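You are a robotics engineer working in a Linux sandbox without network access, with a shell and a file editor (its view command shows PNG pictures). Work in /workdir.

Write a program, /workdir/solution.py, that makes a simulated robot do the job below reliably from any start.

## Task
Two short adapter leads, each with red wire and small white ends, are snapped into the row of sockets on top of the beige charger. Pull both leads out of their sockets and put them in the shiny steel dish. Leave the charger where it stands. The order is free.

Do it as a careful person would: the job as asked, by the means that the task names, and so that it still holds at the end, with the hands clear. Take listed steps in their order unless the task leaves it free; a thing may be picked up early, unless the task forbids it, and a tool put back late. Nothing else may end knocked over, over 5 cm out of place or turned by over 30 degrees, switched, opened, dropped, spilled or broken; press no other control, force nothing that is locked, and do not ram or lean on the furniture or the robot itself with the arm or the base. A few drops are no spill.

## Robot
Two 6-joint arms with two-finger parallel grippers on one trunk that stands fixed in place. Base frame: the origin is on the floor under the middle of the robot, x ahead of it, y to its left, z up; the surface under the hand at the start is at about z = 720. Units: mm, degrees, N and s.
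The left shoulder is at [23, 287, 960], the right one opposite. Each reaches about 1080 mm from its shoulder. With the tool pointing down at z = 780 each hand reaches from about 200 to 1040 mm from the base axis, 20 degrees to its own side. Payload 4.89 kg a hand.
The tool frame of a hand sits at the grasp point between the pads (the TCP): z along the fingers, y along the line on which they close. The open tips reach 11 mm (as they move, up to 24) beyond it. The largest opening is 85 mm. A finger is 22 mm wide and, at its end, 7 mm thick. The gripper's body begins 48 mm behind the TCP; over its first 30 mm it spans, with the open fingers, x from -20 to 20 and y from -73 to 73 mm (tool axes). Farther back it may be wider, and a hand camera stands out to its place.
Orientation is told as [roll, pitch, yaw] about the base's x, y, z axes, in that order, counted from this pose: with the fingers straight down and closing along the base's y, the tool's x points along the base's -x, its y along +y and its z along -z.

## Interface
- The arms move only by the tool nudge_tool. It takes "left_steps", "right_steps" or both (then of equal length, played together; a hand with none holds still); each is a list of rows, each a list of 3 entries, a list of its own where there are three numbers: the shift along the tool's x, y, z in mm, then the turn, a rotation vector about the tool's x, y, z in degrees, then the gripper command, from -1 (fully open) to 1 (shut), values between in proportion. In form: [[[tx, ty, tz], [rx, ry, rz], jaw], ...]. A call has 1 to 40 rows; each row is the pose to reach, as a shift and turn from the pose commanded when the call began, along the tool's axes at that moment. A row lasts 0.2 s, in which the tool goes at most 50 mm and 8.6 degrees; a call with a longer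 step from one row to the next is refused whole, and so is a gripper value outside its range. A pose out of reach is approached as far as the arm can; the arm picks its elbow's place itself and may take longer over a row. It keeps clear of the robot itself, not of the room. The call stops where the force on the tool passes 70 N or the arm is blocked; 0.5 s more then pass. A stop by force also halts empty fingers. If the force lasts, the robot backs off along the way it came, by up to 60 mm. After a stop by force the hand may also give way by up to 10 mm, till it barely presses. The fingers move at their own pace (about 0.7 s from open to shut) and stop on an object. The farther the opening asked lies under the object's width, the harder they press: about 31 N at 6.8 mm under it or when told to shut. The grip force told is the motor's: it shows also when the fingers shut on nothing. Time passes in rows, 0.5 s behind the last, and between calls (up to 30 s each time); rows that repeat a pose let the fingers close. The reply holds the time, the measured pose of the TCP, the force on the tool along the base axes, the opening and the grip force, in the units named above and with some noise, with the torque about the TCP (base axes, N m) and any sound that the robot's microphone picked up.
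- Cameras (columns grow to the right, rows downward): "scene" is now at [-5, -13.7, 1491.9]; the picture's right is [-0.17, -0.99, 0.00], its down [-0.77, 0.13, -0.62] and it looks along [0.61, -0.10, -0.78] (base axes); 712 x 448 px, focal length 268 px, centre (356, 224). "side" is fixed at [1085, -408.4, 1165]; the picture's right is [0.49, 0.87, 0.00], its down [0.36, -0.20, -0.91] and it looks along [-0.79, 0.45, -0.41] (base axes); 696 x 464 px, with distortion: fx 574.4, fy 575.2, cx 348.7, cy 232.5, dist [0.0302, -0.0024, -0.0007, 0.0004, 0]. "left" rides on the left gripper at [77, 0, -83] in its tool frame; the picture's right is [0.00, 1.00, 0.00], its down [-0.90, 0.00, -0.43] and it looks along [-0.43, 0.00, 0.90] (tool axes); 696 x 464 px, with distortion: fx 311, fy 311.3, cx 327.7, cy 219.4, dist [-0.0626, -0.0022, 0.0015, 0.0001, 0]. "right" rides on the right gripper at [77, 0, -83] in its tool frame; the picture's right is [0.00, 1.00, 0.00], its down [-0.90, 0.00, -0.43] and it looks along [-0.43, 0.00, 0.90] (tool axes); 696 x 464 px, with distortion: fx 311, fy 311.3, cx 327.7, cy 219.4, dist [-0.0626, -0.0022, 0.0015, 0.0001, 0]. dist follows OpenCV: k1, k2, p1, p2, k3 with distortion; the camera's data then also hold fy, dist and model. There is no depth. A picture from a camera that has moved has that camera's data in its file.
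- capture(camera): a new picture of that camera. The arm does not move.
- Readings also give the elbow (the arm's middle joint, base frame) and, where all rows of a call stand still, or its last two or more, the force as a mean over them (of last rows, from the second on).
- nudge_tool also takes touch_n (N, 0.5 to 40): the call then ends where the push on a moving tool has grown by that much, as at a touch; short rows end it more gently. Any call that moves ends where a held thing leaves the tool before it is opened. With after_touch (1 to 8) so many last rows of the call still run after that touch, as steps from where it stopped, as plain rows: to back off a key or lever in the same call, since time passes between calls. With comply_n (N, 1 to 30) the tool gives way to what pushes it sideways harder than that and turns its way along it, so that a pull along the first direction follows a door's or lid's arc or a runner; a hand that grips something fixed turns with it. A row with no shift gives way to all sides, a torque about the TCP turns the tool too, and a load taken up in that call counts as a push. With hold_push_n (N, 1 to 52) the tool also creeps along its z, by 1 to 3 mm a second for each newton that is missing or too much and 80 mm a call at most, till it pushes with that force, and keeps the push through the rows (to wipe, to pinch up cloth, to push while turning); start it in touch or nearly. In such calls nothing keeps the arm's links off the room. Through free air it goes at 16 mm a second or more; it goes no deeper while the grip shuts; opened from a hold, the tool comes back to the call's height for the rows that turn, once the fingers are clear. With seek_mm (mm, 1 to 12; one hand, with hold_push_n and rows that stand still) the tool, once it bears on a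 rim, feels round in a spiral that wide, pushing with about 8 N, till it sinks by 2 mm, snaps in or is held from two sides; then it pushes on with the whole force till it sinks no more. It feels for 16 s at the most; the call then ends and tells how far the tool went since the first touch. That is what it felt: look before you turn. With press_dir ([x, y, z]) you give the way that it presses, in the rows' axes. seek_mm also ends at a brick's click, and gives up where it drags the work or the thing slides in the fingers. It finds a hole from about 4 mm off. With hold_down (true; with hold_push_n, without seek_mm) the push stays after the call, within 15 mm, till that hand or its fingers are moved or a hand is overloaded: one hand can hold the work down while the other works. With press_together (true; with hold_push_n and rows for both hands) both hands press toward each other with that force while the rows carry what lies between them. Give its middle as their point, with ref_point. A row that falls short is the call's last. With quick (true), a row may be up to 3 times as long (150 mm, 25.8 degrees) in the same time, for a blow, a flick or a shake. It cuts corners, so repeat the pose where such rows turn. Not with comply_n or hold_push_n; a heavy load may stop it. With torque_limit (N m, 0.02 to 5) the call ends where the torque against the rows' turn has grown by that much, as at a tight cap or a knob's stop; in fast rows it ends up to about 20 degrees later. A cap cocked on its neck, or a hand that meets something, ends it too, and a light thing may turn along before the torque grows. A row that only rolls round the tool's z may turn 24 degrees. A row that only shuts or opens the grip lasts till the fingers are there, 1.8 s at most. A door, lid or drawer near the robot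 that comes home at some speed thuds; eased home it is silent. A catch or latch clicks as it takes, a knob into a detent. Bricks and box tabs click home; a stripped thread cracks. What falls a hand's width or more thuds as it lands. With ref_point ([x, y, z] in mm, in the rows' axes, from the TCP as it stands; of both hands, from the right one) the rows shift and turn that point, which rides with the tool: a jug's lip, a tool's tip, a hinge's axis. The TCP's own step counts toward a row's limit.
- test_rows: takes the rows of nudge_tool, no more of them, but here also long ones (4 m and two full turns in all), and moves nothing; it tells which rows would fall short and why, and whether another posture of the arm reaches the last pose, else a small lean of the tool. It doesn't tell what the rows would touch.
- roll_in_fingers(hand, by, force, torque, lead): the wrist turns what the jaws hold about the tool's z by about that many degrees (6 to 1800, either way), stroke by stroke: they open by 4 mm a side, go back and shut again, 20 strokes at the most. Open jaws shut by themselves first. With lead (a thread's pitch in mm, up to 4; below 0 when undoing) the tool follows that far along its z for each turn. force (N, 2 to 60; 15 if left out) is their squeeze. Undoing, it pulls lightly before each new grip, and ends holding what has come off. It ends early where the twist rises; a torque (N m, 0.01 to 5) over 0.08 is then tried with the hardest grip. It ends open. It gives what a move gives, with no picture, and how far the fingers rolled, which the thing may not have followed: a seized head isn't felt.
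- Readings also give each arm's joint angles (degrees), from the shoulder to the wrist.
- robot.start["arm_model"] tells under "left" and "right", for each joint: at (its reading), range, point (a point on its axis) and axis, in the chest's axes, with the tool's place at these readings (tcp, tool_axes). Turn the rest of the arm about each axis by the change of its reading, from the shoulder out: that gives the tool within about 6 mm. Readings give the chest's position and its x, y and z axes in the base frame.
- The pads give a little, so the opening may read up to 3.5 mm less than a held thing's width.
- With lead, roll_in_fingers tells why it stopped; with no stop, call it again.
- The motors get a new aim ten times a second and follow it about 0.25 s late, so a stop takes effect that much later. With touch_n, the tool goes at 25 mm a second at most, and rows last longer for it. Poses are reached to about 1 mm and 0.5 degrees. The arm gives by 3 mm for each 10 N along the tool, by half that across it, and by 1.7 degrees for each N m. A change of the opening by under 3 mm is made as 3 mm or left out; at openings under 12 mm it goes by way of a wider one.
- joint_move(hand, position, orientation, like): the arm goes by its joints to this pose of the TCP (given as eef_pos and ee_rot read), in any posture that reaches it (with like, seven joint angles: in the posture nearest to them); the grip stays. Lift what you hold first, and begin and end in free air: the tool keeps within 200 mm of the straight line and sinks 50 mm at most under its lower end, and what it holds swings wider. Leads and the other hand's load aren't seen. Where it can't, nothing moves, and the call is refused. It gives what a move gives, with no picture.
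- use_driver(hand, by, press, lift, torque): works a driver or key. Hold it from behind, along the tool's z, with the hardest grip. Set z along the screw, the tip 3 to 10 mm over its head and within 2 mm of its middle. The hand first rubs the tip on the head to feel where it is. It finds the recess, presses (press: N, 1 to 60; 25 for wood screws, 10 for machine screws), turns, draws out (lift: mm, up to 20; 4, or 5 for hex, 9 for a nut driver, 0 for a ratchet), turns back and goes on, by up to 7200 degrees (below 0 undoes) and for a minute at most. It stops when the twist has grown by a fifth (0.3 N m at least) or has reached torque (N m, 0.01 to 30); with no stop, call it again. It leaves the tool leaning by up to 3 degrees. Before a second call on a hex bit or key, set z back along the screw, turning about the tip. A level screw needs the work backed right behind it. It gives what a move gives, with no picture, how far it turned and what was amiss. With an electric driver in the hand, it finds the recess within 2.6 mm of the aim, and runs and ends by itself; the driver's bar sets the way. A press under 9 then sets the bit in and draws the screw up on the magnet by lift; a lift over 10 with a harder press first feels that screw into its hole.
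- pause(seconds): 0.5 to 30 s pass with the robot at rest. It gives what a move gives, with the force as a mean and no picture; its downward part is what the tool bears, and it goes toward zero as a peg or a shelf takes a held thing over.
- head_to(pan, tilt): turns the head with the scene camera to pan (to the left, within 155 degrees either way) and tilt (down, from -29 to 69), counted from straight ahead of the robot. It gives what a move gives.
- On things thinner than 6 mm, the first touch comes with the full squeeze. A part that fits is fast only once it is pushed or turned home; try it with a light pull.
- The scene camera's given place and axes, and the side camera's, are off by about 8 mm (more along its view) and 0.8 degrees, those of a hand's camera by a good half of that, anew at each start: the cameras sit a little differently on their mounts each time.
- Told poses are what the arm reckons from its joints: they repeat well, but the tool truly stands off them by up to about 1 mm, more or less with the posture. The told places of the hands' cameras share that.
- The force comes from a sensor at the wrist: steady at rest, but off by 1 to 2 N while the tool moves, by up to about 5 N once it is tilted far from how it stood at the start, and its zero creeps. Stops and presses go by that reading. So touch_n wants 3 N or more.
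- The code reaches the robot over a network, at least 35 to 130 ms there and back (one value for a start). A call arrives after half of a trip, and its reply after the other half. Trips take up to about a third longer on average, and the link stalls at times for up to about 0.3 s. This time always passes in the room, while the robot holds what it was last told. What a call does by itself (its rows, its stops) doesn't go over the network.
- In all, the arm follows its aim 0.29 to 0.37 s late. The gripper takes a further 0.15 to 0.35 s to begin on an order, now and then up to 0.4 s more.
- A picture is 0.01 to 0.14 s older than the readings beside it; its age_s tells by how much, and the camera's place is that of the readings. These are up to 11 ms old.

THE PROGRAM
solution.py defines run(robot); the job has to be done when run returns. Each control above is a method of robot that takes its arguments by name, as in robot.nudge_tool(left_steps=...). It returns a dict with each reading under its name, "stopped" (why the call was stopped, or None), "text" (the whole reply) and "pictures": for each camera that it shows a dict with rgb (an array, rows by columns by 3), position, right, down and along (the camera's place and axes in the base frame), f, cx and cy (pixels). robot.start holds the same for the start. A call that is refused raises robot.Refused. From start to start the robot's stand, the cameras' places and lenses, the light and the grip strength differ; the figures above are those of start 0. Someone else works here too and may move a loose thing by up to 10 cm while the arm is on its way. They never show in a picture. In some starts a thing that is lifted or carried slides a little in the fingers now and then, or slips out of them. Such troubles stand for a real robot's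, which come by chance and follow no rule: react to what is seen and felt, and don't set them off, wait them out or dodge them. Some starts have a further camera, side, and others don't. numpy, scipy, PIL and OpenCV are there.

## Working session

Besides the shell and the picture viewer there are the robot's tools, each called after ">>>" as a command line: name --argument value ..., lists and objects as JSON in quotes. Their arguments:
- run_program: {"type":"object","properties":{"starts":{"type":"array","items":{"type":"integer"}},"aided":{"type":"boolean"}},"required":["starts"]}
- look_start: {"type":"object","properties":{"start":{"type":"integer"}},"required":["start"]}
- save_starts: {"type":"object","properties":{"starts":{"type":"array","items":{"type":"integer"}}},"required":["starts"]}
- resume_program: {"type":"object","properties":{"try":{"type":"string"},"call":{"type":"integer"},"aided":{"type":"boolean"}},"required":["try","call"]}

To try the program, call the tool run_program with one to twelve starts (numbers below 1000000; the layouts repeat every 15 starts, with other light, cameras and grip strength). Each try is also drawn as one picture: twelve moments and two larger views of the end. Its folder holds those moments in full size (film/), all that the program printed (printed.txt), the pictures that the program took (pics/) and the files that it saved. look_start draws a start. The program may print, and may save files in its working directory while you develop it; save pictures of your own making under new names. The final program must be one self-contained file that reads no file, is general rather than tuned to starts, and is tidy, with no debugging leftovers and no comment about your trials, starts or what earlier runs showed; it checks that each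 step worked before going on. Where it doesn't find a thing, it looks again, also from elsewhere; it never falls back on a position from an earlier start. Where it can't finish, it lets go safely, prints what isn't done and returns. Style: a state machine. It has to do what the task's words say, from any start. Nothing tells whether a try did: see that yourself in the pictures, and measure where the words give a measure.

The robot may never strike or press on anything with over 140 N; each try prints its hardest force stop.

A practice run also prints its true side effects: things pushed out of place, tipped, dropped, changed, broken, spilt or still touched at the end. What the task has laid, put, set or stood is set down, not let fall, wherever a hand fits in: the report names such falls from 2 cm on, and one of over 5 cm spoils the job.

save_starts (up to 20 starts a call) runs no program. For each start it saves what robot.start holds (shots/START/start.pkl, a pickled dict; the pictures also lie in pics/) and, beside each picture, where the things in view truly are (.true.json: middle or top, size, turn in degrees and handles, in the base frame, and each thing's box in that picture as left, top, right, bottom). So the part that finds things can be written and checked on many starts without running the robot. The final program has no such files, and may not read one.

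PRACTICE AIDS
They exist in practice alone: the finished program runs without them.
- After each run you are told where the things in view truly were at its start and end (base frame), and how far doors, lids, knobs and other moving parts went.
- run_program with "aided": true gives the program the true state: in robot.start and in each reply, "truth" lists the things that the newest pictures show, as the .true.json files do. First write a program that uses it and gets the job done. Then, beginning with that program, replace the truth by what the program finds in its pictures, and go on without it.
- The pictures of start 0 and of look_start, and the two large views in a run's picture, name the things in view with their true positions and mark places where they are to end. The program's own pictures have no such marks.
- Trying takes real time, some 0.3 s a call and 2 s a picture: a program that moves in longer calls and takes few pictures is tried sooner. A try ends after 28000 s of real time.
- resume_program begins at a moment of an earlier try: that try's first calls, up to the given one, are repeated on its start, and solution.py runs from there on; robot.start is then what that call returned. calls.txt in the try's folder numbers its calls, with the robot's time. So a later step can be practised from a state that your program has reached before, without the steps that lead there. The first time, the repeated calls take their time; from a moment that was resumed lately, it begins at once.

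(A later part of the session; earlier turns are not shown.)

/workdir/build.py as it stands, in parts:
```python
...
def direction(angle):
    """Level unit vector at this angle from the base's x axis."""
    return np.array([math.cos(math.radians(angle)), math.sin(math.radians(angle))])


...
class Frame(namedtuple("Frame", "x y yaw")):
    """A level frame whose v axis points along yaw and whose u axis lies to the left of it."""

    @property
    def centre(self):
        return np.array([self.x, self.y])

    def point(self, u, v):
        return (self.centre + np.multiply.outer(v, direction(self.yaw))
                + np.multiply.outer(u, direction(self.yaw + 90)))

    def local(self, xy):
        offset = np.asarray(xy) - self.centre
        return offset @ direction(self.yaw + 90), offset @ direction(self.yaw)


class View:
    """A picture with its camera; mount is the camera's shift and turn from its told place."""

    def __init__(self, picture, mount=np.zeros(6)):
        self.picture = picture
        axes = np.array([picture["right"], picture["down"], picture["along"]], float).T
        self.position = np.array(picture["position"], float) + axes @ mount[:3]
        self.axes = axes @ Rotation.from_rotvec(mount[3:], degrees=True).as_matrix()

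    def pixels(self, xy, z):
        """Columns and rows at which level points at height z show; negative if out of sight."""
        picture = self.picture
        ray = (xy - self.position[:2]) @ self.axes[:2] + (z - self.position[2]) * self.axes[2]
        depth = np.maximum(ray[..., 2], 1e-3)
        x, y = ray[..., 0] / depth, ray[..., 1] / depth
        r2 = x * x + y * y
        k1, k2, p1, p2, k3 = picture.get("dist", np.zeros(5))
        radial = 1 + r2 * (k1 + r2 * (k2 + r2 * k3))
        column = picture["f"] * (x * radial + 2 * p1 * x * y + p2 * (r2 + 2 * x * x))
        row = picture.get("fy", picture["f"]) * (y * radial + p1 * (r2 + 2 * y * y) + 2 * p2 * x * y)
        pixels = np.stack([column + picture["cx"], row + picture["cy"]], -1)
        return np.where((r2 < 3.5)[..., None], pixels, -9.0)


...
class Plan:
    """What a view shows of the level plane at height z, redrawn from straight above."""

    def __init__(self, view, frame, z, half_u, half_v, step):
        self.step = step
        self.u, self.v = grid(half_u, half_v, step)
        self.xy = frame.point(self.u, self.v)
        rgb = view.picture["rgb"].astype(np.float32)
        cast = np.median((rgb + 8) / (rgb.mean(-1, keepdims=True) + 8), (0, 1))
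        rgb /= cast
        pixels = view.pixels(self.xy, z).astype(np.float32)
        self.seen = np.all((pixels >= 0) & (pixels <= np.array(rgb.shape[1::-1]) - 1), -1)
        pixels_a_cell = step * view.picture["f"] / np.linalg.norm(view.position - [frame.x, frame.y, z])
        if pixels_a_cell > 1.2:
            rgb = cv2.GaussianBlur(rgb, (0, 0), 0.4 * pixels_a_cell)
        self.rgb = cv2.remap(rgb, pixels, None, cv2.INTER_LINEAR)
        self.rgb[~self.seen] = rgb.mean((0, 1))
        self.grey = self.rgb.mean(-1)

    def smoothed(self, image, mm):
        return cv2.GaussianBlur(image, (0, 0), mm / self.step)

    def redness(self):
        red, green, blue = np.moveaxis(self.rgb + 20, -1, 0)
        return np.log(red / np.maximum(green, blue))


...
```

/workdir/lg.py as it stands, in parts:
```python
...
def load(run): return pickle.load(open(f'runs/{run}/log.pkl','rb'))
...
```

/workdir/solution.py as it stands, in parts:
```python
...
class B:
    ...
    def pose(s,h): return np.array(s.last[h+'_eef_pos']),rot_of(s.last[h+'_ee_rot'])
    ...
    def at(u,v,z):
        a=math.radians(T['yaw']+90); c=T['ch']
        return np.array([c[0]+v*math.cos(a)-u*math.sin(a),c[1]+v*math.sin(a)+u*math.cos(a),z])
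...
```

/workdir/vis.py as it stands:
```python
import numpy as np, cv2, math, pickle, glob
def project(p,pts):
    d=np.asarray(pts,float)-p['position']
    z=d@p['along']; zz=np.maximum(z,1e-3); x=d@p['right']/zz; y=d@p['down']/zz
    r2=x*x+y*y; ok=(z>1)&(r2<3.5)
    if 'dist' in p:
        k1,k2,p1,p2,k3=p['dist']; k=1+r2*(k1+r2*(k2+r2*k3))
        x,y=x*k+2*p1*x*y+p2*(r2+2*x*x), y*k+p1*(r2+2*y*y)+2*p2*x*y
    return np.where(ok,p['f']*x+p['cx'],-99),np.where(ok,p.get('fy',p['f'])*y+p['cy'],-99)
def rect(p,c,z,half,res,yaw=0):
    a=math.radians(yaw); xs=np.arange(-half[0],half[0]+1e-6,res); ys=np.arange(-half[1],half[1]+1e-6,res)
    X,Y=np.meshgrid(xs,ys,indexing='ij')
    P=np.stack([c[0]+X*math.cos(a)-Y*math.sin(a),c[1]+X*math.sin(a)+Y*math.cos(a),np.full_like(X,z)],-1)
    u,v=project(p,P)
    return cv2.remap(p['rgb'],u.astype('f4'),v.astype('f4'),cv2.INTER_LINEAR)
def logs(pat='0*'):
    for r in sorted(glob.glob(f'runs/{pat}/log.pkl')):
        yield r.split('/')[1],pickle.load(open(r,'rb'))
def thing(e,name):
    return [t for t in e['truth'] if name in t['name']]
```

View /workdir/v/a.png

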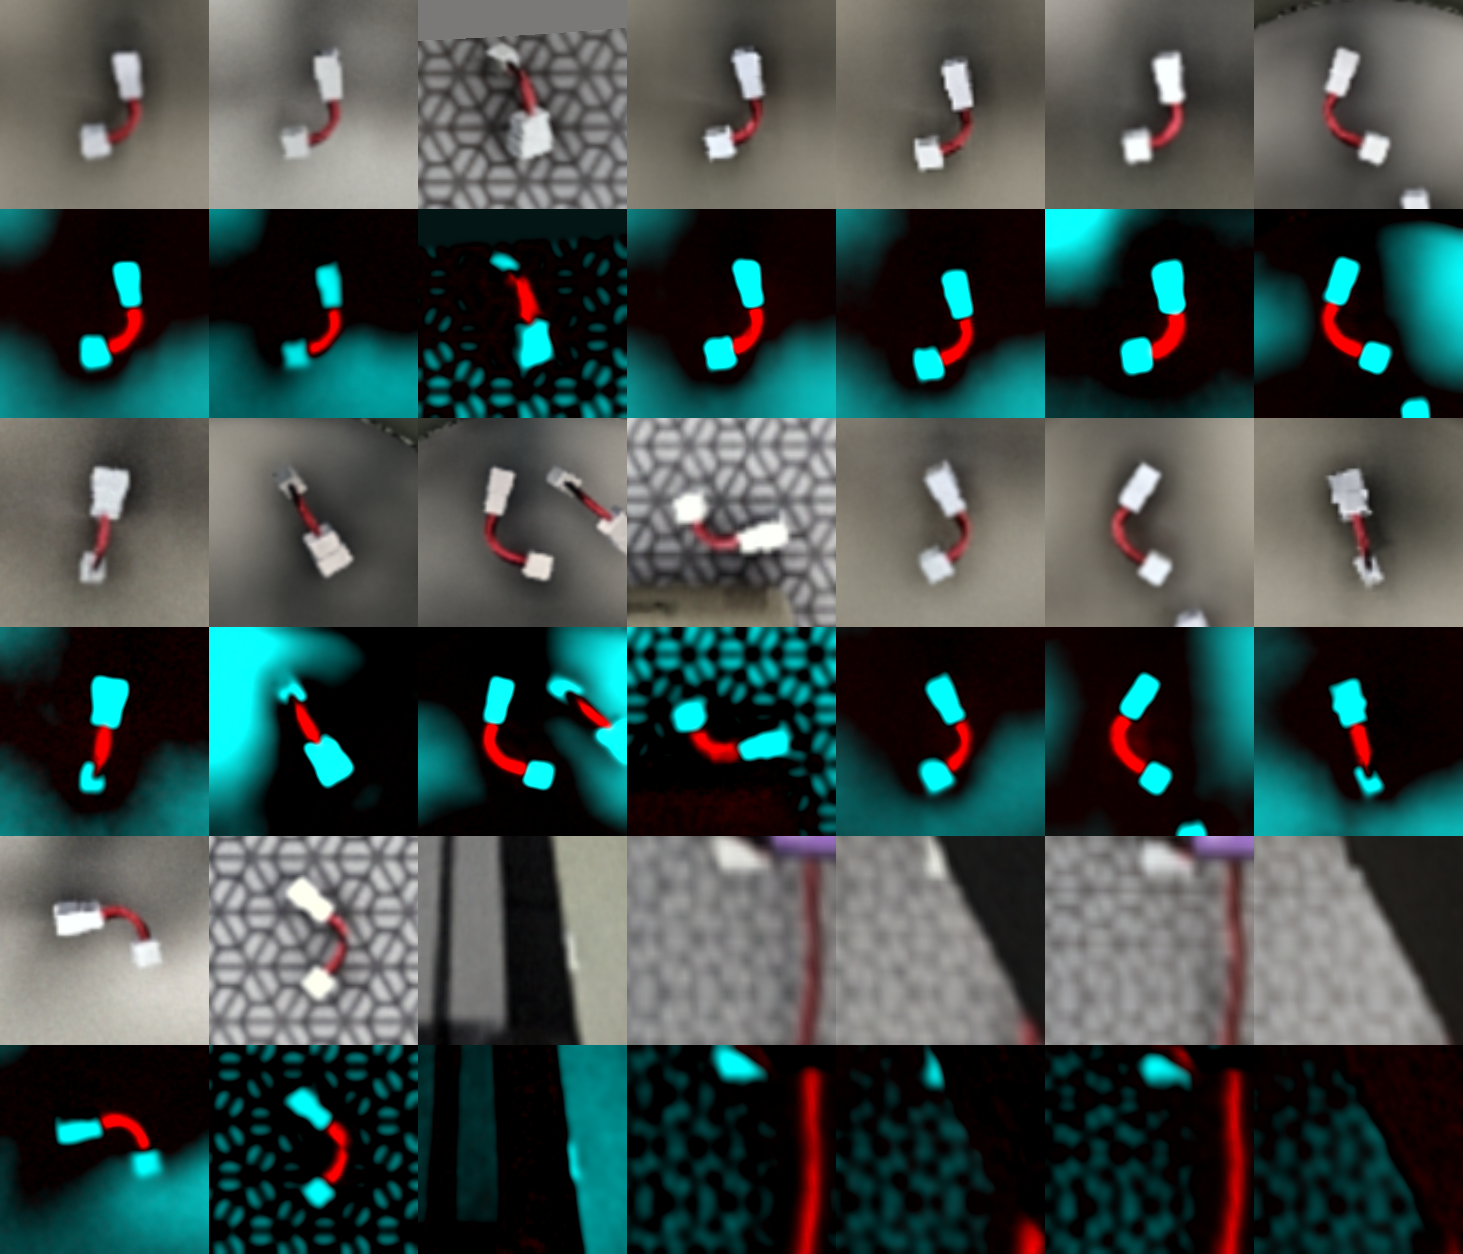

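```bash
cd /workdir && cat > src/a_head.py <<'E'
"""Pull both adapter leads out of the charger and lay them in the steel dish.

One hand holds the charger down while the other draws a lead straight up, carries
it low along the robot's side of the bench and sets it down in the dish.  A lead
that slips out of the fingers is looked for and picked up again.  Things are found
in pictures that are redrawn as seen from straight above.  Units: mm, degrees, N.
"""
import math
from collections import Counter, namedtuple
from enum import Enum, auto

import cv2
import numpy as np
from scipy import ndimage
from scipy.optimize import least_squares
from scipy.spatial.transform import Rotation

BENCH_Z = 720.0
WORK_CENTRE, WORK_SPAN = (550.0, 0.0), 420.0    # the part of the bench that the hands reach

# The charger in its own frame: u along the row of sockets, v toward the display.
CHARGER_HALF_U, CHARGER_HALF_V = 59.0, 29.0
CHARGER_TOP = BENCH_Z + 26.0
SOCKETS_U, SOCKETS_V = (45.0, 27.0, 9.0, -9.0, -27.0, -45.0), -14.7
KEYS_U, KEYS_V = (22.0, 42.0), 15.0
MARKS_U, MARKS_V = np.array([-50.0, 50.0]), np.array([12.0, 12.0])    # the ends of its dark panel

DISH_RIM_R, DISH_RIM_Z = 73.0, BENCH_Z + 42.0
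DISH_FLOOR_R, DISH_FLOOR_Z = 59.5, BENCH_Z + 10.0

LEAD_COUNT = 2
PLUGGED_WIRE_Z = CHARGER_TOP + 17.0
PLUGGED_TOP_Z = CHARGER_TOP + 21.0
LYING_WIRE_HEIGHT = 4.0
GRIP_FROM_SOCKET = 13.0     # toward the free end, which the pads then cover with room to spare

TIP = 24.0                  # how far the nearly shut fingertips reach beyond the TCP
PAD_HALF_WIDTH, PAD_THICKNESS = 11.0, 7.0
WIDE, NARROW, SHUT = 85.0, 22.0, 0.0
CAMERA_BEHIND = 77.0
MOUNT_DOUBT = np.array([3.0, 3.0, 7.0, 0.4, 0.4, 0.4])    # of a hand camera's place and turn
PARKING = {"left": (430.0, 430.0), "right": (450.0, -520.0)}
PARKING_Z, TRAVEL_Z, CLOSE_LOOK_Z = 1000.0, 900.0, 815.0

TOUCH_N, HOLD_N, PULL_LIMIT_N = 4.0, 25.0, 22.0
HOLD_TILT, HOLD_FROM_SOCKET = 55.0, 43.0
LANE_Z = BENCH_Z + 24.0 + TIP               # carrying height: a lead that slips hardly bounces
OVER_RIM_Z = DISH_RIM_Z + 8.0 + TIP
E
cat > src/b_geom.py <<'E'


# ---------------------------------------------------------------- geometry

def direction(angle):
    """Level unit vector at this angle from the base's x axis."""
    return np.array([math.cos(math.radians(angle)), math.sin(math.radians(angle))])


def angle_of(vector):
    return math.degrees(math.atan2(vector[1], vector[0]))


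def distance(a, b):
    return np.linalg.norm(np.subtract(a, b), axis=-1)


def jaw_yaw(angle):
    """The yaw nearest to straight ahead at which the jaws lie along this angle."""
    return (angle + 90) % 180 - 90


def tool_axes(roll, pitch, yaw):
    turn = Rotation.from_euler("xyz", [roll, pitch, yaw], degrees=True)
    return turn.as_matrix() @ np.diag([-1.0, 1.0, -1.0])


class Frame(namedtuple("Frame", "x y yaw")):
    """A level frame whose v axis points along yaw and whose u axis lies to the left of it."""

    @property
    def centre(self):
        return np.array([self.x, self.y])

    def point(self, u, v):
        return (self.centre + np.multiply.outer(v, direction(self.yaw))
                + np.multiply.outer(u, direction(self.yaw + 90)))

    def local(self, xy):
        offset = np.asarray(xy) - self.centre
        return offset @ direction(self.yaw + 90), offset @ direction(self.yaw)


def grid(half_u, half_v, step):
    """u (along columns) and v (along rows) of the cells of a grid round the origin."""
    columns, rows = round(half_u / step), round(half_v / step)
    return np.meshgrid(np.arange(-columns, columns + 1) * step, np.arange(-rows, rows + 1) * step)


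def outside_charger(charger, xy):
    """How far level points lie outside the charger's outline; below 0 inside it."""
    u, v = charger.local(xy)
    return np.maximum(np.abs(u) - CHARGER_HALF_U, np.abs(v) - CHARGER_HALF_V)


# ---------------------------------------------------------------- pictures

class View:
    """A picture with its camera; mount is the camera's shift and turn from its told place."""

    def __init__(self, picture, mount=None):
        mount = np.zeros(6) if mount is None else mount
        axes = np.array([picture["right"], picture["down"], picture["along"]], float).T
        self.picture = picture
        self.position = np.array(picture["position"], float) + axes @ mount[:3]
        self.axes = axes @ Rotation.from_rotvec(mount[3:], degrees=True).as_matrix()

    def pixels(self, xy, z):
        """Columns and rows at which level points at height z show; negative if out of sight."""
        picture = self.picture
        ray = (xy - self.position[:2]) @ self.axes[:2] + (z - self.position[2]) * self.axes[2]
        depth = np.maximum(ray[..., 2], 1e-3)
        x, y = ray[..., 0] / depth, ray[..., 1] / depth
        r2 = x * x + y * y
        k1, k2, p1, p2, k3 = picture.get("dist", np.zeros(5))
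        radial = 1 + r2 * (k1 + r2 * (k2 + r2 * k3))
        across = x * radial + 2 * p1 * x * y + p2 * (r2 + 2 * x * x)
        down = y * radial + p1 * (r2 + 2 * y * y) + 2 * p2 * x * y
        pixels = np.stack([picture["f"] * across + picture["cx"],
                           picture.get("fy", picture["f"]) * down + picture["cy"]], -1)
        return np.where((r2 < 3.5)[..., None], pixels, -9.0)

    def drift(self, xy, z):
        """How the line of sight through a point runs sideways for each mm of height."""
        return (self.position[:2] - xy) / (self.position[2] - z)


class Plan:
    """What a view shows of the level plane at height z, redrawn from straight above."""

    def __init__(self, view, frame, z, half_u, half_v, step):
        self.step = step
        self.u, self.v = grid(half_u, half_v, step)
        self.xy = frame.point(self.u, self.v)
        rgb = view.picture["rgb"].astype(np.float32)
        colour_cast = np.median((rgb + 8) / (rgb.mean(-1, keepdims=True) + 8), (0, 1))
        rgb /= colour_cast
        pixels_a_cell = step * view.picture["f"] / distance(view.position, [frame.x, frame.y, z])
        if pixels_a_cell > 1.2:
            rgb = cv2.GaussianBlur(rgb, (0, 0), 0.4 * pixels_a_cell)
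        pixels = view.pixels(self.xy, z).astype(np.float32)
        self.seen = np.all((pixels >= 0) & (pixels <= np.array(rgb.shape[1::-1]) - 1), -1)
        self.rgb = cv2.remap(rgb, pixels, None, cv2.INTER_LINEAR)
        self.usual_grey = np.median(rgb)
        self.rgb[~self.seen] = self.usual_grey
        self.grey = self.rgb.mean(-1)

    def smoothed(self, image, mm):
        return cv2.GaussianBlur(image, (0, 0), mm / self.step)

    def redness(self):
        """About 0.8 on red wire; about 0 on grey, beige, orange and purple."""
        red, green, blue = np.moveaxis(np.log(self.smoothed(self.rgb, 0.4) + 20), -1, 0)
        return red - np.maximum(green, blue) - np.maximum(green - blue, 0)
E
cat > src/c_charger.py <<'E'


# ---------------------------------------------------------------- finding the charger

def charger_drawing(u, v, step):
    """Grey levels of the charger's top, and of the bench around it, at these places."""
    # Rounded boxes: middle u and v, half size in u and v, corner radius, grey level.
    boxes = [(0, -0.8, 58.2, 28.3, 6, 212), (0, 12.6, 52.3, 10.6, 5, 80), (-20.9, 12.6, 25.9, 6.7, 0.5, 107)]
    for key_u in KEYS_U:
        boxes += [(key_u, KEYS_V, 3.4, 3.6, 1, 50), (key_u, 5.4, 6.2, 1.4, 0.5, 180)]
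    for socket_u in SOCKETS_U:
        boxes += [(socket_u, SOCKETS_V, 3.2, 3.9, 0.3, 230), (socket_u, SOCKETS_V, 1.6, 2.4, 0.3, 165),
                  (socket_u, -5.6, 1.6, 2.4, 0.8, 165)]
    image = np.full(u.shape, 95, np.float32)
    for mid_u, mid_v, half_u, half_v, radius, grey in boxes:
        du, dv = np.abs(u - mid_u) - half_u + radius, np.abs(v - mid_v) - half_v + radius
        outside = np.hypot(np.maximum(du, 0), np.maximum(dv, 0)) + np.minimum(np.maximum(du, dv), 0) - radius
        image += np.clip(0.5 - outside / step, 0, 1) * (grey - image)
    return image


def masked_correlation(image, drawing, mask):
    """Normalised correlation of the masked part of a drawing with each place of an image."""
    count = mask.sum()
    drawing = (drawing - (drawing * mask).sum() / count) * mask
    image = image - image.mean()
    total = cv2.matchTemplate(image, mask, cv2.TM_CCORR)
    spread = cv2.matchTemplate(image * image, mask, cv2.TM_CCORR) - total * total / count
    norm = np.sqrt((spread + 25 * count) * (drawing ** 2).sum())
    return cv2.matchTemplate(image, drawing, cv2.TM_CCORR) / norm


def spot_charger(view, near, span, least_match=0.8):
    """The charger's frame to a few mm, sought within span of near; None if it isn't seen."""
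    step, half = 2.0, 76
    plan = Plan(view, Frame(*near, 0), CHARGER_TOP, span + half, span + half, step)
    grey = plan.smoothed(plan.grey, 1.5)
    cells = Frame(0, 0, 0).point(*grid(half, half, step))
    middle = len(cells) // 2
    best_match, best = least_match, None
    for yaw in range(-180, 180, 5):
        drawing = plan.smoothed(charger_drawing(*Frame(0, 0, yaw).local(cells), step), 2.0)
        mask = (outside_charger(Frame(0, 0, yaw), cells) < 8).astype(np.float32)
        _, match, _, (column, row) = cv2.minMaxLoc(masked_correlation(grey, drawing, mask))
        if match > best_match:
            best_match, best = match, Frame(*plan.xy[row + middle, column + middle], yaw)
    return best


def charger_marks(view, near):
    """Pixels of the two ends of the charger's dark panel in a close view; None if it isn't seen."""
    frame = spot_charger(view, near, 130, least_match=0.65)
    if frame is None:
        return None
    plan = Plan(view, frame, CHARGER_TOP, 68, 38, 0.4)
    drawing = charger_drawing(plan.u, plan.v, plan.step)
    free_of_leads = ((np.abs(plan.u) < 64) & (plan.v > -9) & (plan.v < 33)).astype(np.uint8)
    criteria = (cv2.TERM_CRITERIA_COUNT | cv2.TERM_CRITERIA_EPS, 50, 1e-5)
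    warp = np.eye(2, 3, dtype=np.float32)
    try:
        for blur in (2.0, 0.5):
            match, warp = cv2.findTransformECC(
                plan.smoothed(plan.grey, blur), plan.smoothed(drawing, math.hypot(blur, 0.5)),
                warp, cv2.MOTION_AFFINE, criteria, free_of_leads, 1)
    except cv2.error:
        return None
    if match < 0.82:
        return None
    corner = np.array([plan.u[0, 0], plan.v[0, 0]])
    cells = (np.stack([MARKS_U, MARKS_V], -1) - corner) / plan.step
    found = np.linalg.solve(warp[:, :2], (cells - warp[:, 2]).T).T * plan.step + corner
    return view.pixels(frame.point(*found.T), CHARGER_TOP)


def fit_charger(sightings, near, mount=None):
    """Fit the charger's frame to (picture, marks) pairs, and the camera's mount if none is given.

    Returns the frame, the mount and the largest miss in pixels.
    """
    def misses(values):
        marks = Frame(*values[:3]).point(MARKS_U, MARKS_V)
        views = [(View(picture, values[3:] if mount is None else mount), seen) for picture, seen in sightings]
        return np.ravel([view.pixels(marks, CHARGER_TOP) - seen for view, seen in views])

    def cost(values):
        return np.r_[misses(values) / 0.4, values[3:] / MOUNT_DOUBT[:len(values) - 3]]

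    values = least_squares(cost, np.r_[near, np.zeros(6 if mount is None else 0)]).x
    return Frame(*values[:3]), values[3:] if mount is None else mount, np.abs(misses(values)).max()


def plugged_leads(view, charger):
    """For each socket that has a lead: the angle by which its wire slants from -v toward +u."""
    plan = Plan(view, charger, PLUGGED_WIRE_Z, 60, 30, 0.25)
    red = plan.redness() > 0.25
    slants = {}
    for socket_u in SOCKETS_U:
        sideways, outward = plan.u - socket_u, SOCKETS_V - plan.v
        wire = red & (np.abs(sideways) < 5) & (outward > 3) & (outward < 12)
        if wire.sum() * plan.step ** 2 > 4:
            slants[socket_u] = angle_of([outward[wire].mean(), sideways[wire].mean()])
    return slants
E
cat > src/d_dish.py <<'E'


# ---------------------------------------------------------------- finding the dish

def ring_evidence(plan, radius):
    """For each cell: how much of the visible part of a circle round it runs along an edge."""
    level = plan.smoothed(np.log(plan.grey + 20), plan.step)
    along_u, along_v = cv2.Sobel(level, -1, 1, 0) / 8, cv2.Sobel(level, -1, 0, 1) / 8
    gripper = ndimage.binary_opening(plan.grey < 0.35 * plan.usual_grey, iterations=2)
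    visible = ndimage.binary_erosion(plan.seen & ~gripper, iterations=2).astype(np.float32)
    weight = visible / (along_u ** 2 + along_v ** 2 + 1e-4)
    u, v = grid(radius + 6, radius + 6, plan.step)
    angle = np.arctan2(v, u)
    ring = np.exp(-0.5 * ((np.hypot(u, v) - radius) / 2.0) ** 2)
    ring /= ring.sum()
    evidence = (cv2.filter2D((along_u ** 2 - along_v ** 2) * weight, -1, ring * np.cos(2 * angle))
                + cv2.filter2D(2 * along_u * along_v * weight, -1, ring * np.sin(2 * angle)))
    return evidence / np.maximum(cv2.filter2D(visible, -1, ring), 0.6)


def spot_dish(view, near, span):
    """The middle of the steel dish, sought within span of near; None if it isn't seen."""
    half = span + DISH_RIM_R + 8
    rim = Plan(view, Frame(*near, 0), DISH_RIM_Z, half, half, 1.5)
    floor = Plan(view, Frame(*near, 0), DISH_FLOOR_Z, half, half, 1.5)
    evidence = (ring_evidence(rim, DISH_RIM_R) + ring_evidence(floor, DISH_FLOOR_R)) / 2
    evidence[np.maximum(np.abs(rim.u), np.abs(rim.v)) > span] = 0
    while evidence.max() > 0.38:
        middle = rim.xy.reshape(-1, 2)[evidence.argmax()]
        inside = distance(rim.xy, middle) < 50
        red, green, blue = np.percentile(floor.rgb[inside], 70, axis=0)
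        if red > 0.95 * blue and green > 0.75 * floor.usual_grey:    # bright steel, not a blue-grey bowl
            return middle
        evidence[inside] = 0
    return None
E
cat > src/e_leads.py <<'E'


# ---------------------------------------------------------------- finding loose leads

def short_wires(plan):
    """The level points of each piece of red wire that is no longer than a lead's."""
    redness = plan.redness()
    red = redness > 0.17
    labels, _ = ndimage.label(ndimage.binary_dilation(red, iterations=round(1 / plan.step)))
    wires = []
    for label, box in enumerate(ndimage.find_objects(labels), 1):
        piece = labels[box] == label
        points = plan.xy[box][piece & red[box]]
        length = 2 * cv2.minEnclosingCircle(points.astype(np.float32))[1]
        area = len(points) * plan.step ** 2
        whole = plan.seen[box][piece].all()
        if whole and 5 < length < 36 and 7 < area < 140 and redness[box][piece].max() > 0.27:
            wires.append(points)
    return wires


def leads_in_dish(view, dish):
    """Where the leads in the dish lie; two whose wires touch are told twice."""
    plan = Plan(view, Frame(*dish, 0), DISH_FLOOR_Z + LYING_WIRE_HEIGHT, 80, 80, 0.5)
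    plan.rgb[distance(plan.xy, dish) > DISH_FLOOR_R + 3] = plan.usual_grey    # the wall mirrors them
    places = []
    for wire in short_wires(plan):
        places += [wire.mean(0)] * (2 if len(wire) * plan.step ** 2 > 72 else 1)
    return places


Lying = namedtuple("Lying", "middle grip yaw white_ends")


def lying_leads(view, near, span, surface_z):
    """The leads that lie within span of near, the nearest first.

    Each comes with the middle of its wire, and the place and lengthwise angle of its larger end.
    """
    plan = Plan(view, Frame(*near, 0), surface_z + LYING_WIRE_HEIGHT, span + 45, span + 45, 0.5)
    whiteness = plan.smoothed(plan.rgb.min(-1), 1.0)
    leads = []
    for wire in short_wires(plan):
        middle = wire.mean(0)
        if distance(middle, near) > span or len(wire) * plan.step ** 2 > 80:
            continue
        axis = np.linalg.svd(wire - middle, full_matrices=False)[2][0]
        around = distance(plan.xy, middle) < 24
        ends = [white_end(plan, whiteness, around, wire, outward) for outward in (axis, -axis)]
        ends = [end for end in ends if end is not None]
        _, grip, yaw = max(ends, key=lambda end: end[0], default=(0, middle, angle_of(axis)))
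        leads.append(Lying(middle, grip, yaw, len(ends)))
    return sorted(leads, key=lambda lead: distance(lead.middle, near))


def white_end(plan, whiteness, around, wire, outward):
    """Area, middle and outward angle of the white end on this side of a wire; None if none shows."""
    reach = wire @ outward
    joint = wire[reach > reach.max() - 1.5].mean(0)
    beyond = around & ((plan.xy - joint) @ outward > -1.5)
    gap = distance(plan.xy, joint)
    brightest = np.where(beyond & (gap < 6), whiteness, 0).argmax()
    peak, ground = whiteness.flat[brightest], np.median(whiteness[around])
    if peak < 1.1 * ground:
        return None
    labels, _ = ndimage.label(beyond & (gap < 14) & (whiteness > 0.6 * peak + 0.4 * ground))
    points = plan.xy[labels == labels.flat[brightest]]
    area = len(points) * plan.step ** 2
    return (area, points.mean(0), angle_of(points.mean(0) - joint)) if 4 < area < 130 else None
E
cat > src/f_arms.py <<'E'


# ---------------------------------------------------------------- the arms

class Hindered(Exception):
    """A hand did not get where it was sent."""


def other(hand):
    return "right" if hand == "left" else "left"


class Arms:
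    """Moves the hands to poses in the base frame and keeps the newest readings."""

    def __init__(self, robot):
        self.robot = robot
        self.readings = robot.start
        self.jaws = {hand: robot.start[f"{hand}_opening"] for hand in PARKING}

    def position(self, hand):
        return np.array(self.readings[f"{hand}_eef_pos"], float)

    def axes(self, hand):
        return tool_axes(*self.readings[f"{hand}_ee_rot"])

    def opening(self, hand):
        return self.readings[f"{hand}_opening"]

    def holds_lead(self, hand):
        return self.jaws[hand] == SHUT and 0.6 < self.opening(hand) < 16

    def nudge(self, hand, position, axes=None, opening=None, pace=35.0, rest=1, **guards):
        """One straight move, pace mm a row; returns why it was stopped, or None."""
        if opening is not None:
            self.jaws[hand] = opening
        jaw = float(np.clip(1 - 2 * self.jaws[hand] / WIDE, -1, 1))
        now = self.axes(hand)
        shift = now.T @ (position - self.position(hand))
        turn = np.zeros(3) if axes is None else Rotation.from_matrix(now.T @ axes).as_rotvec(degrees=True)
        count = math.ceil(max(np.linalg.norm(shift) / pace, np.linalg.norm(turn) / 7, 1))
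        count = min(count, 40 - rest)
        shares = np.minimum(np.arange(1, count + rest + 1) / count, 1)
        rows = [[(shift * share).tolist(), (turn * share).tolist(), jaw] for share in shares]
        self.readings = self.robot.nudge_tool(**{f"{hand}_steps": rows}, **guards)
        return self.readings["stopped"]

    def reach(self, hand, position, axes=None, opening=None, pace=35.0, within=3.0):
        """Move through free air to a pose."""
        for _ in range(3):
            stopped = self.nudge(hand, position, axes, opening, pace)
            if stopped and "left the tool" not in stopped:
                raise Hindered(stopped)
            if not stopped and distance(self.position(hand), position) < within:
                return
        if distance(self.position(hand), position) > 3.0:
            raise Hindered(f"the {hand} hand fell short")

    def go(self, hand, xy, z, yaw=0.0, **manner):
        """Move through free air, with the fingers pointing down."""
        self.reach(hand, np.r_[xy, z], tool_axes(0, 0, yaw), **manner)

    def travel(self, hand, xy, z, yaw=0.0):
        """Move an empty hand up, over and down to a place, and open it."""
        here = self.position(hand)
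        clear_z = max(z, CLOSE_LOOK_Z if distance(here[:2], xy) < 150 else TRAVEL_Z)
        if here[2] < min(clear_z, TRAVEL_Z) - 10:
            self.reach(hand, np.r_[here[:2], min(clear_z, TRAVEL_Z)])
        if clear_z > z:
            self.go(hand, xy, clear_z, yaw, opening=WIDE)
        self.go(hand, xy, z, yaw, opening=WIDE)
        if self.opening(hand) < WIDE - 5:
            self.set_jaws(hand, WIDE)

    def park(self, hand):
        if distance(self.position(hand), np.r_[PARKING[hand], PARKING_Z]) > 10:
            self.travel(hand, PARKING[hand], PARKING_Z)

    def lift(self, hand, by, **manner):
        return self.nudge(hand, self.position(hand) + [0, 0, by], **manner)

    def set_jaws(self, hand, opening):
        self.lift(hand, 0, opening=opening, rest=5)

    def feel_down(self, hand, lowest_z):
        """Sink slowly till the hand touches something; returns the TCP's height then, or None."""
        while self.position(hand)[2] > lowest_z + 2:
            depth = min(self.position(hand)[2] - lowest_z, 36)
            stopped = self.lift(hand, -depth, pace=1.0, touch_n=TOUCH_N)
            if stopped and "left the tool" not in stopped:
                return self.position(hand)[2]
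        return None

    def press_down(self, hand):
        """Press on what the hand touches and keep pressing; returns whether the force is there."""
        down = self.axes(hand).T @ [0, 0, -1.0]
        self.lift(hand, 0, rest=5, hold_push_n=HOLD_N, press_dir=down.tolist(), hold_down=True)
        return self.readings[f"{hand}_ft_force"][2] > 0.6 * HOLD_N
E
cat > src/g_job.py <<'E'


# ---------------------------------------------------------------- the job

class State(Enum):
    SURVEY = auto()      # find the charger and the dish from afar
    INSPECT = auto()     # measure the charger closely and see which sockets have leads
    COUNT = auto()       # look into the dish and decide what is left to do
    STRADDLE = auto()    # bring the fingers down on both sides of a plugged lead
    HOLD = auto()        # hold the charger down with the other hand
    PULL = auto()        # grip the lead and draw it out
    CARRY = auto()       # take it over the dish
    SET_DOWN = auto()    # lower it to the dish's floor and let go
    SEARCH = auto()      # look for a lead that was lost
    PICK_UP = auto()     # take it from where it lies
    BACK_OFF = auto()    # get both hands clear after a move was hindered
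    DONE = auto()
    GIVE_UP = auto()


MOST_VISITS = {State.SURVEY: 5, State.STRADDLE: 10, State.BACK_OFF: 4}
MOST_VISITS_OTHERWISE = 30


class Job:
    """The state machine: each state has a method of its name that returns the next state."""

    def __init__(self, robot):
        self.robot = robot
        self.arms = Arms(robot)
        self.hand = "left"          # the hand that looks, pulls and carries
        self.mounts = {}            # measured mounts of the hand cameras
        self.charger = None         # its Frame
        self.dish = None            # its middle
        self.plugged = None         # u of the sockets that still have a lead
        self.in_dish = None         # places of the leads in the dish
        self.holding_down = False
        self.lost_at = None         # where a missing lead was last held
        self.candidate = None       # where a missing lead seems to lie
        self.not_leads = []         # red things that a close look has ruled out
        self.failed_grips = []
        self.vain_searches = 0
        self.visits = Counter()

    def run(self):
        state = State.SURVEY
        while state not in (State.DONE, State.GIVE_UP):
            self.visits[state] += 1
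            if self.visits[state] > MOST_VISITS.get(state, MOST_VISITS_OTHERWISE):
                print(f"Too many attempts at {state.name}.")
                break
            try:
                state = getattr(self, state.name.lower())()
            except (Hindered, self.robot.Refused) as trouble:
                print(f"{state.name} was hindered: {trouble}")
                state = State.BACK_OFF
        self.finish(state is State.DONE)

    # ---- looking

    def view(self, camera):
        return View(self.robot.capture(camera=camera)["pictures"][camera], self.mounts.get(camera))

    def look_at(self, xy, z, yaw=0.0, ahead=25.0):
        """The working hand's view of a place, with the TCP at height z and this far ahead of it."""
        self.arms.park(other(self.hand))
        self.arms.travel(self.hand, xy + ahead * direction(yaw), z, yaw)
        return self.view(self.hand)

    def wide_views(self):
        """Views of the whole bench, from ever other places."""
        if self.visits[State.SURVEY] == 1:
            yield self.view("scene")
        for hand in PARKING:
            self.arms.park(hand)
        if self.visits[State.SURVEY] <= 2:
            for pan in (0, -25, 25):
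                self.robot.head_to(pan=pan, tilt=55)
                yield self.view("scene")
        for hand, y in (("left", 0), ("left", 300), ("right", -300)):
            self.arms.park(other(hand))
            self.arms.travel(hand, (WORK_CENTRE[0], y), PARKING_Z)
            yield self.view(hand)

    def measure_charger(self, view):
        """Update the charger's frame from one close view; returns whether it was seen."""
        marks = charger_marks(view, self.charger.centre)
        if marks is not None:
            self.charger = fit_charger([(view.picture, marks)], self.charger, self.mounts[self.hand])[0]
        return marks is not None

    def calibrate(self):
        """Measure the charger and the hand camera's mount together, from several turns of the wrist."""
        sightings, mount = [], None
        for z, turn in ((TRAVEL_Z, 0), (CLOSE_LOOK_Z, -50), (CLOSE_LOOK_Z, 50), (CLOSE_LOOK_Z, 0)):
            picture = self.look_at(self.charger.centre, z, jaw_yaw(self.charger.yaw) + turn).picture
            marks = charger_marks(View(picture, mount), self.charger.centre)
            if marks is not None:
                sightings.append((picture, marks))
                self.charger, mount, miss = fit_charger(sightings, self.charger)
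            if not sightings or miss > 1.5:
                return False
        if len(sightings) >= 3:
            self.mounts[self.hand] = mount
        return len(sightings) >= 3

    # ---- states

    def survey(self):
        for view in self.wide_views():
            if self.charger is None:
                self.charger = spot_charger(view, WORK_CENTRE, WORK_SPAN)
            if self.dish is None:
                self.dish = spot_dish(view, WORK_CENTRE, WORK_SPAN)
            if self.charger is not None and self.dish is not None:
                return State.INSPECT
        return State.SURVEY

    def inspect(self):
        if self.hand in self.mounts or self.calibrate():
            for z in (CLOSE_LOOK_Z, TRAVEL_Z, CLOSE_LOOK_Z):
                view = self.look_at(self.charger.centre, z, jaw_yaw(self.charger.yaw))
                was_at = self.charger.centre
                if self.measure_charger(view) and z == CLOSE_LOOK_Z and distance(was_at, self.charger.centre) < 15:
                    seen = plugged_leads(view, self.charger)
                    self.plugged = [u for u in seen if self.plugged is None or u in self.plugged]
                    return State.COUNT if self.in_dish is None else self.next_task(at_charger=True)
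        self.charger = None
        return State.SURVEY

    def count(self):
        for z, span in ((845.0, 60), (930.0, 160), (845.0, 60)):
            view = self.look_at(self.dish, z, ahead=20)
            middle = spot_dish(view, self.dish, span)
            if middle is None:
                continue
            was_at, self.dish = self.dish, middle
            if z < TRAVEL_Z and distance(was_at, middle) < 15:
                self.in_dish = leads_in_dish(view, middle)
                print(f"{len(self.in_dish)} in the dish, {len(self.plugged)} still plugged in.")
                return self.next_task()
        self.dish = None
        self.in_dish = None
        return State.SURVEY

    def next_task(self, at_charger=False):
        missing = LEAD_COUNT - len(self.plugged) - len(self.in_dish)
        if missing > 0 and self.vain_searches < (1 if self.plugged else 3):
            return State.SEARCH
        if not self.plugged:
            return State.GIVE_UP if missing > 0 else State.DONE
        puller = "right" if direction(self.hold_yaw())[1] > 0 else "left"
        if at_charger and puller == self.hand:
            return State.STRADDLE
        self.hand = puller
        return State.INSPECT

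    def straddle(self):
        arms, hand, socket_u = self.arms, self.hand, self.plugged[0]
        view = self.look_at(self.charger.point(socket_u, 0), CLOSE_LOOK_Z, jaw_yaw(self.charger.yaw))
        was_at = self.charger.centre
        if not self.measure_charger(view) or distance(was_at, self.charger.centre) > 5:
            return State.INSPECT
        slant = plugged_leads(view, self.charger).get(socket_u)
        if slant is None:
            return State.INSPECT
        lead = Frame(*self.charger.point(socket_u, SOCKETS_V), self.charger.yaw - slant)
        grip, yaw = lead.point(0, -GRIP_FROM_SOCKET), jaw_yaw(lead.yaw)
        arms.go(hand, grip, PLUGGED_TOP_Z + 8 + TIP, yaw, opening=NARROW, pace=15)
        arms.set_jaws(hand, NARROW)
        between_pads = Plan(self.view(hand), lead, PLUGGED_WIRE_Z - 3, 3.5, 10, 0.5)
        if (between_pads.redness() > 0.25).sum() < 6:
            return State.INSPECT
        arms.go(hand, grip, CHARGER_TOP + 6 + TIP, yaw, pace=8, within=1.0)
        touch_z = arms.feel_down(hand, CHARGER_TOP - 6 + TIP)
        if touch_z is None or touch_z > CHARGER_TOP + 4 + TIP:
            return State.INSPECT
        arms.lift(hand, 2.2)
        return State.HOLD

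    def hold(self):
        arms, holder = self.arms, other(self.hand)
        self.holding_down = True
        upright, aside, near, above = self.hold_path()
        arms.reach(holder, *upright, opening=SHUT)
        arms.reach(holder, *aside)
        arms.reach(holder, *near, pace=20)
        touch_z = arms.feel_down(holder, near[0][2] - above - 6)
        if touch_z is not None and touch_z < near[0][2] - above + 4 and arms.press_down(holder):
            return State.PULL
        self.release_charger()
        return State.INSPECT

    def pull(self):
        arms, hand = self.arms, self.hand
        arms.set_jaws(hand, SHUT)
        self.lost_at = arms.position(hand)[:2]
        stopped = arms.holds_lead(hand) and arms.lift(hand, 14, pace=1.0, touch_n=PULL_LIMIT_N)
        if stopped or not arms.holds_lead(hand):
            arms.set_jaws(hand, NARROW)
            self.release_charger()
            return State.INSPECT
        u, _ = self.charger.local(self.lost_at)
        off_the_top = self.charger.point(u, -CHARGER_HALF_V - 45)
        self.carry_along([(off_the_top, arms.position(hand)[2]), (off_the_top, LANE_Z)], yaw=None)
        self.release_charger()
        self.plugged.pop(0)
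        return State.CARRY if arms.holds_lead(hand) else self.lost()

    def carry(self):
        from_afar = spot_dish(self.view("scene"), self.dish, 150)
        if from_afar is not None and distance(from_afar, self.dish) > 45:
            self.dish = from_afar
        return State.SET_DOWN if self.carry_along(self.route_to_dish()) else self.lost()

    def set_down(self):
        arms, hand = self.arms, self.hand
        for rise in (0, 30):
            if rise and not self.carry_along([(arms.position(hand)[:2], OVER_RIM_Z + rise)]):
                return self.lost()
            middle = spot_dish(self.view(hand), self.dish, 110)
            if middle is not None:
                break
        else:
            self.let_go()
            self.dish = self.in_dish = None
            return State.SURVEY
        taken = [place + middle - self.dish for place in self.in_dish]
        self.dish = middle
        spots = [middle + 24 * direction(angle) for angle in range(90, 450, 30)]
        spot = max(spots, key=lambda spot: min((distance(spot, place) for place in taken), default=0))
        if not self.carry_along([(spot, arms.position(hand)[2]), (spot, DISH_FLOOR_Z + 14 + TIP)]):
            return self.lost()
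        self.let_go()
        return State.COUNT

    def search(self):
        if self.lost_at is None:
            self.lost_at = self.charger.centre
        for place, yaw in self.search_places():
            view = self.look_at(place, 870.0, yaw)
            for lead in lying_leads(view, place, 130, BENCH_Z):
                if self.may_be_lost_lead(lead, view):
                    self.candidate = lead.middle
                    return State.PICK_UP
        print("The lost lead is not in sight.")
        self.vain_searches += 1
        return State.COUNT

    def pick_up(self):
        arms, hand = self.arms, self.hand
        lead, surface_z = self.measure_lying_lead()
        if lead is None:
            self.not_leads.append(self.candidate)
            return State.SEARCH
        grip = self.best_grip(lead, surface_z)
        self.lost_at = lead.middle
        self.failed_grips.append(grip)
        arms.go(hand, grip.centre, CLOSE_LOOK_Z, grip.yaw, opening=NARROW)
        arms.set_jaws(hand, NARROW)
        arms.nudge(hand, np.r_[grip.centre, surface_z + 12 + TIP], pace=3.0, touch_n=TOUCH_N)
        touch_z = arms.feel_down(hand, BENCH_Z - 6 + TIP)
        if touch_z is not None and touch_z < surface_z + 7 + TIP:
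            arms.lift(hand, 1.2)
            arms.set_jaws(hand, SHUT)
            if arms.holds_lead(hand) and self.carry_along([(grip.centre, max(touch_z + 14, LANE_Z))], yaw=None):
                self.failed_grips.clear()
                self.vain_searches = 0
                return State.CARRY
        arms.set_jaws(hand, NARROW)
        return State.SEARCH

    def back_off(self):
        if self.arms.holds_lead(self.hand):
            self.let_go()
        if self.holding_down:
            self.release_charger()
        self.arms.park(self.hand)
        self.arms.park(other(self.hand))
        self.in_dish = None
        return State.SURVEY if self.charger is None or self.dish is None else State.INSPECT

    def finish(self, done):
        try:
            self.back_off()
        except (Hindered, self.robot.Refused) as trouble:
            print(f"The hands could not be parked: {trouble}")
        if done:
            print("Both leads lie in the steel dish.")
        elif self.plugged is None:
            print("Not done: the charger or the dish was not found; both leads are still plugged in.")
        else:
            print(f"Not done: not both leads were seen in the dish; {len(self.plugged)} still plugged in.")

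    # ---- holding the charger

    def hold_side(self):
        """The side of the next lead, in u, that has more room for the holding hand."""
        return -1 if self.plugged[0] > 0 else 1

    def hold_yaw(self):
        return self.charger.yaw + 90 * self.hold_side()

    def hold_path(self):
        """Three poses on the holding hand's way in, and how high the last is over the charger.

        The hand comes in slanted from the end of the row, clear of the keys and the leads.
        """
        side, above = self.hold_side(), 10.0
        u, v = self.plugged[0] + side * HOLD_FROM_SOCKET, 2.0 - 4.0 * side
        yaw = (self.hold_yaw() + 180) % 360 - 180
        slanted = tool_axes(0, HOLD_TILT, yaw)
        tip_edge = slanted @ [-PAD_HALF_WIDTH, 0, TIP]
        return ((np.r_[self.charger.point(u + side * 200, v), CHARGER_TOP + 130], tool_axes(0, 0, yaw)),
                (np.r_[self.charger.point(u + side * 80, v), CHARGER_TOP + 54] - tip_edge, slanted),
                (np.r_[self.charger.point(u, v), CHARGER_TOP + above] - tip_edge, slanted), above)

    def release_charger(self):
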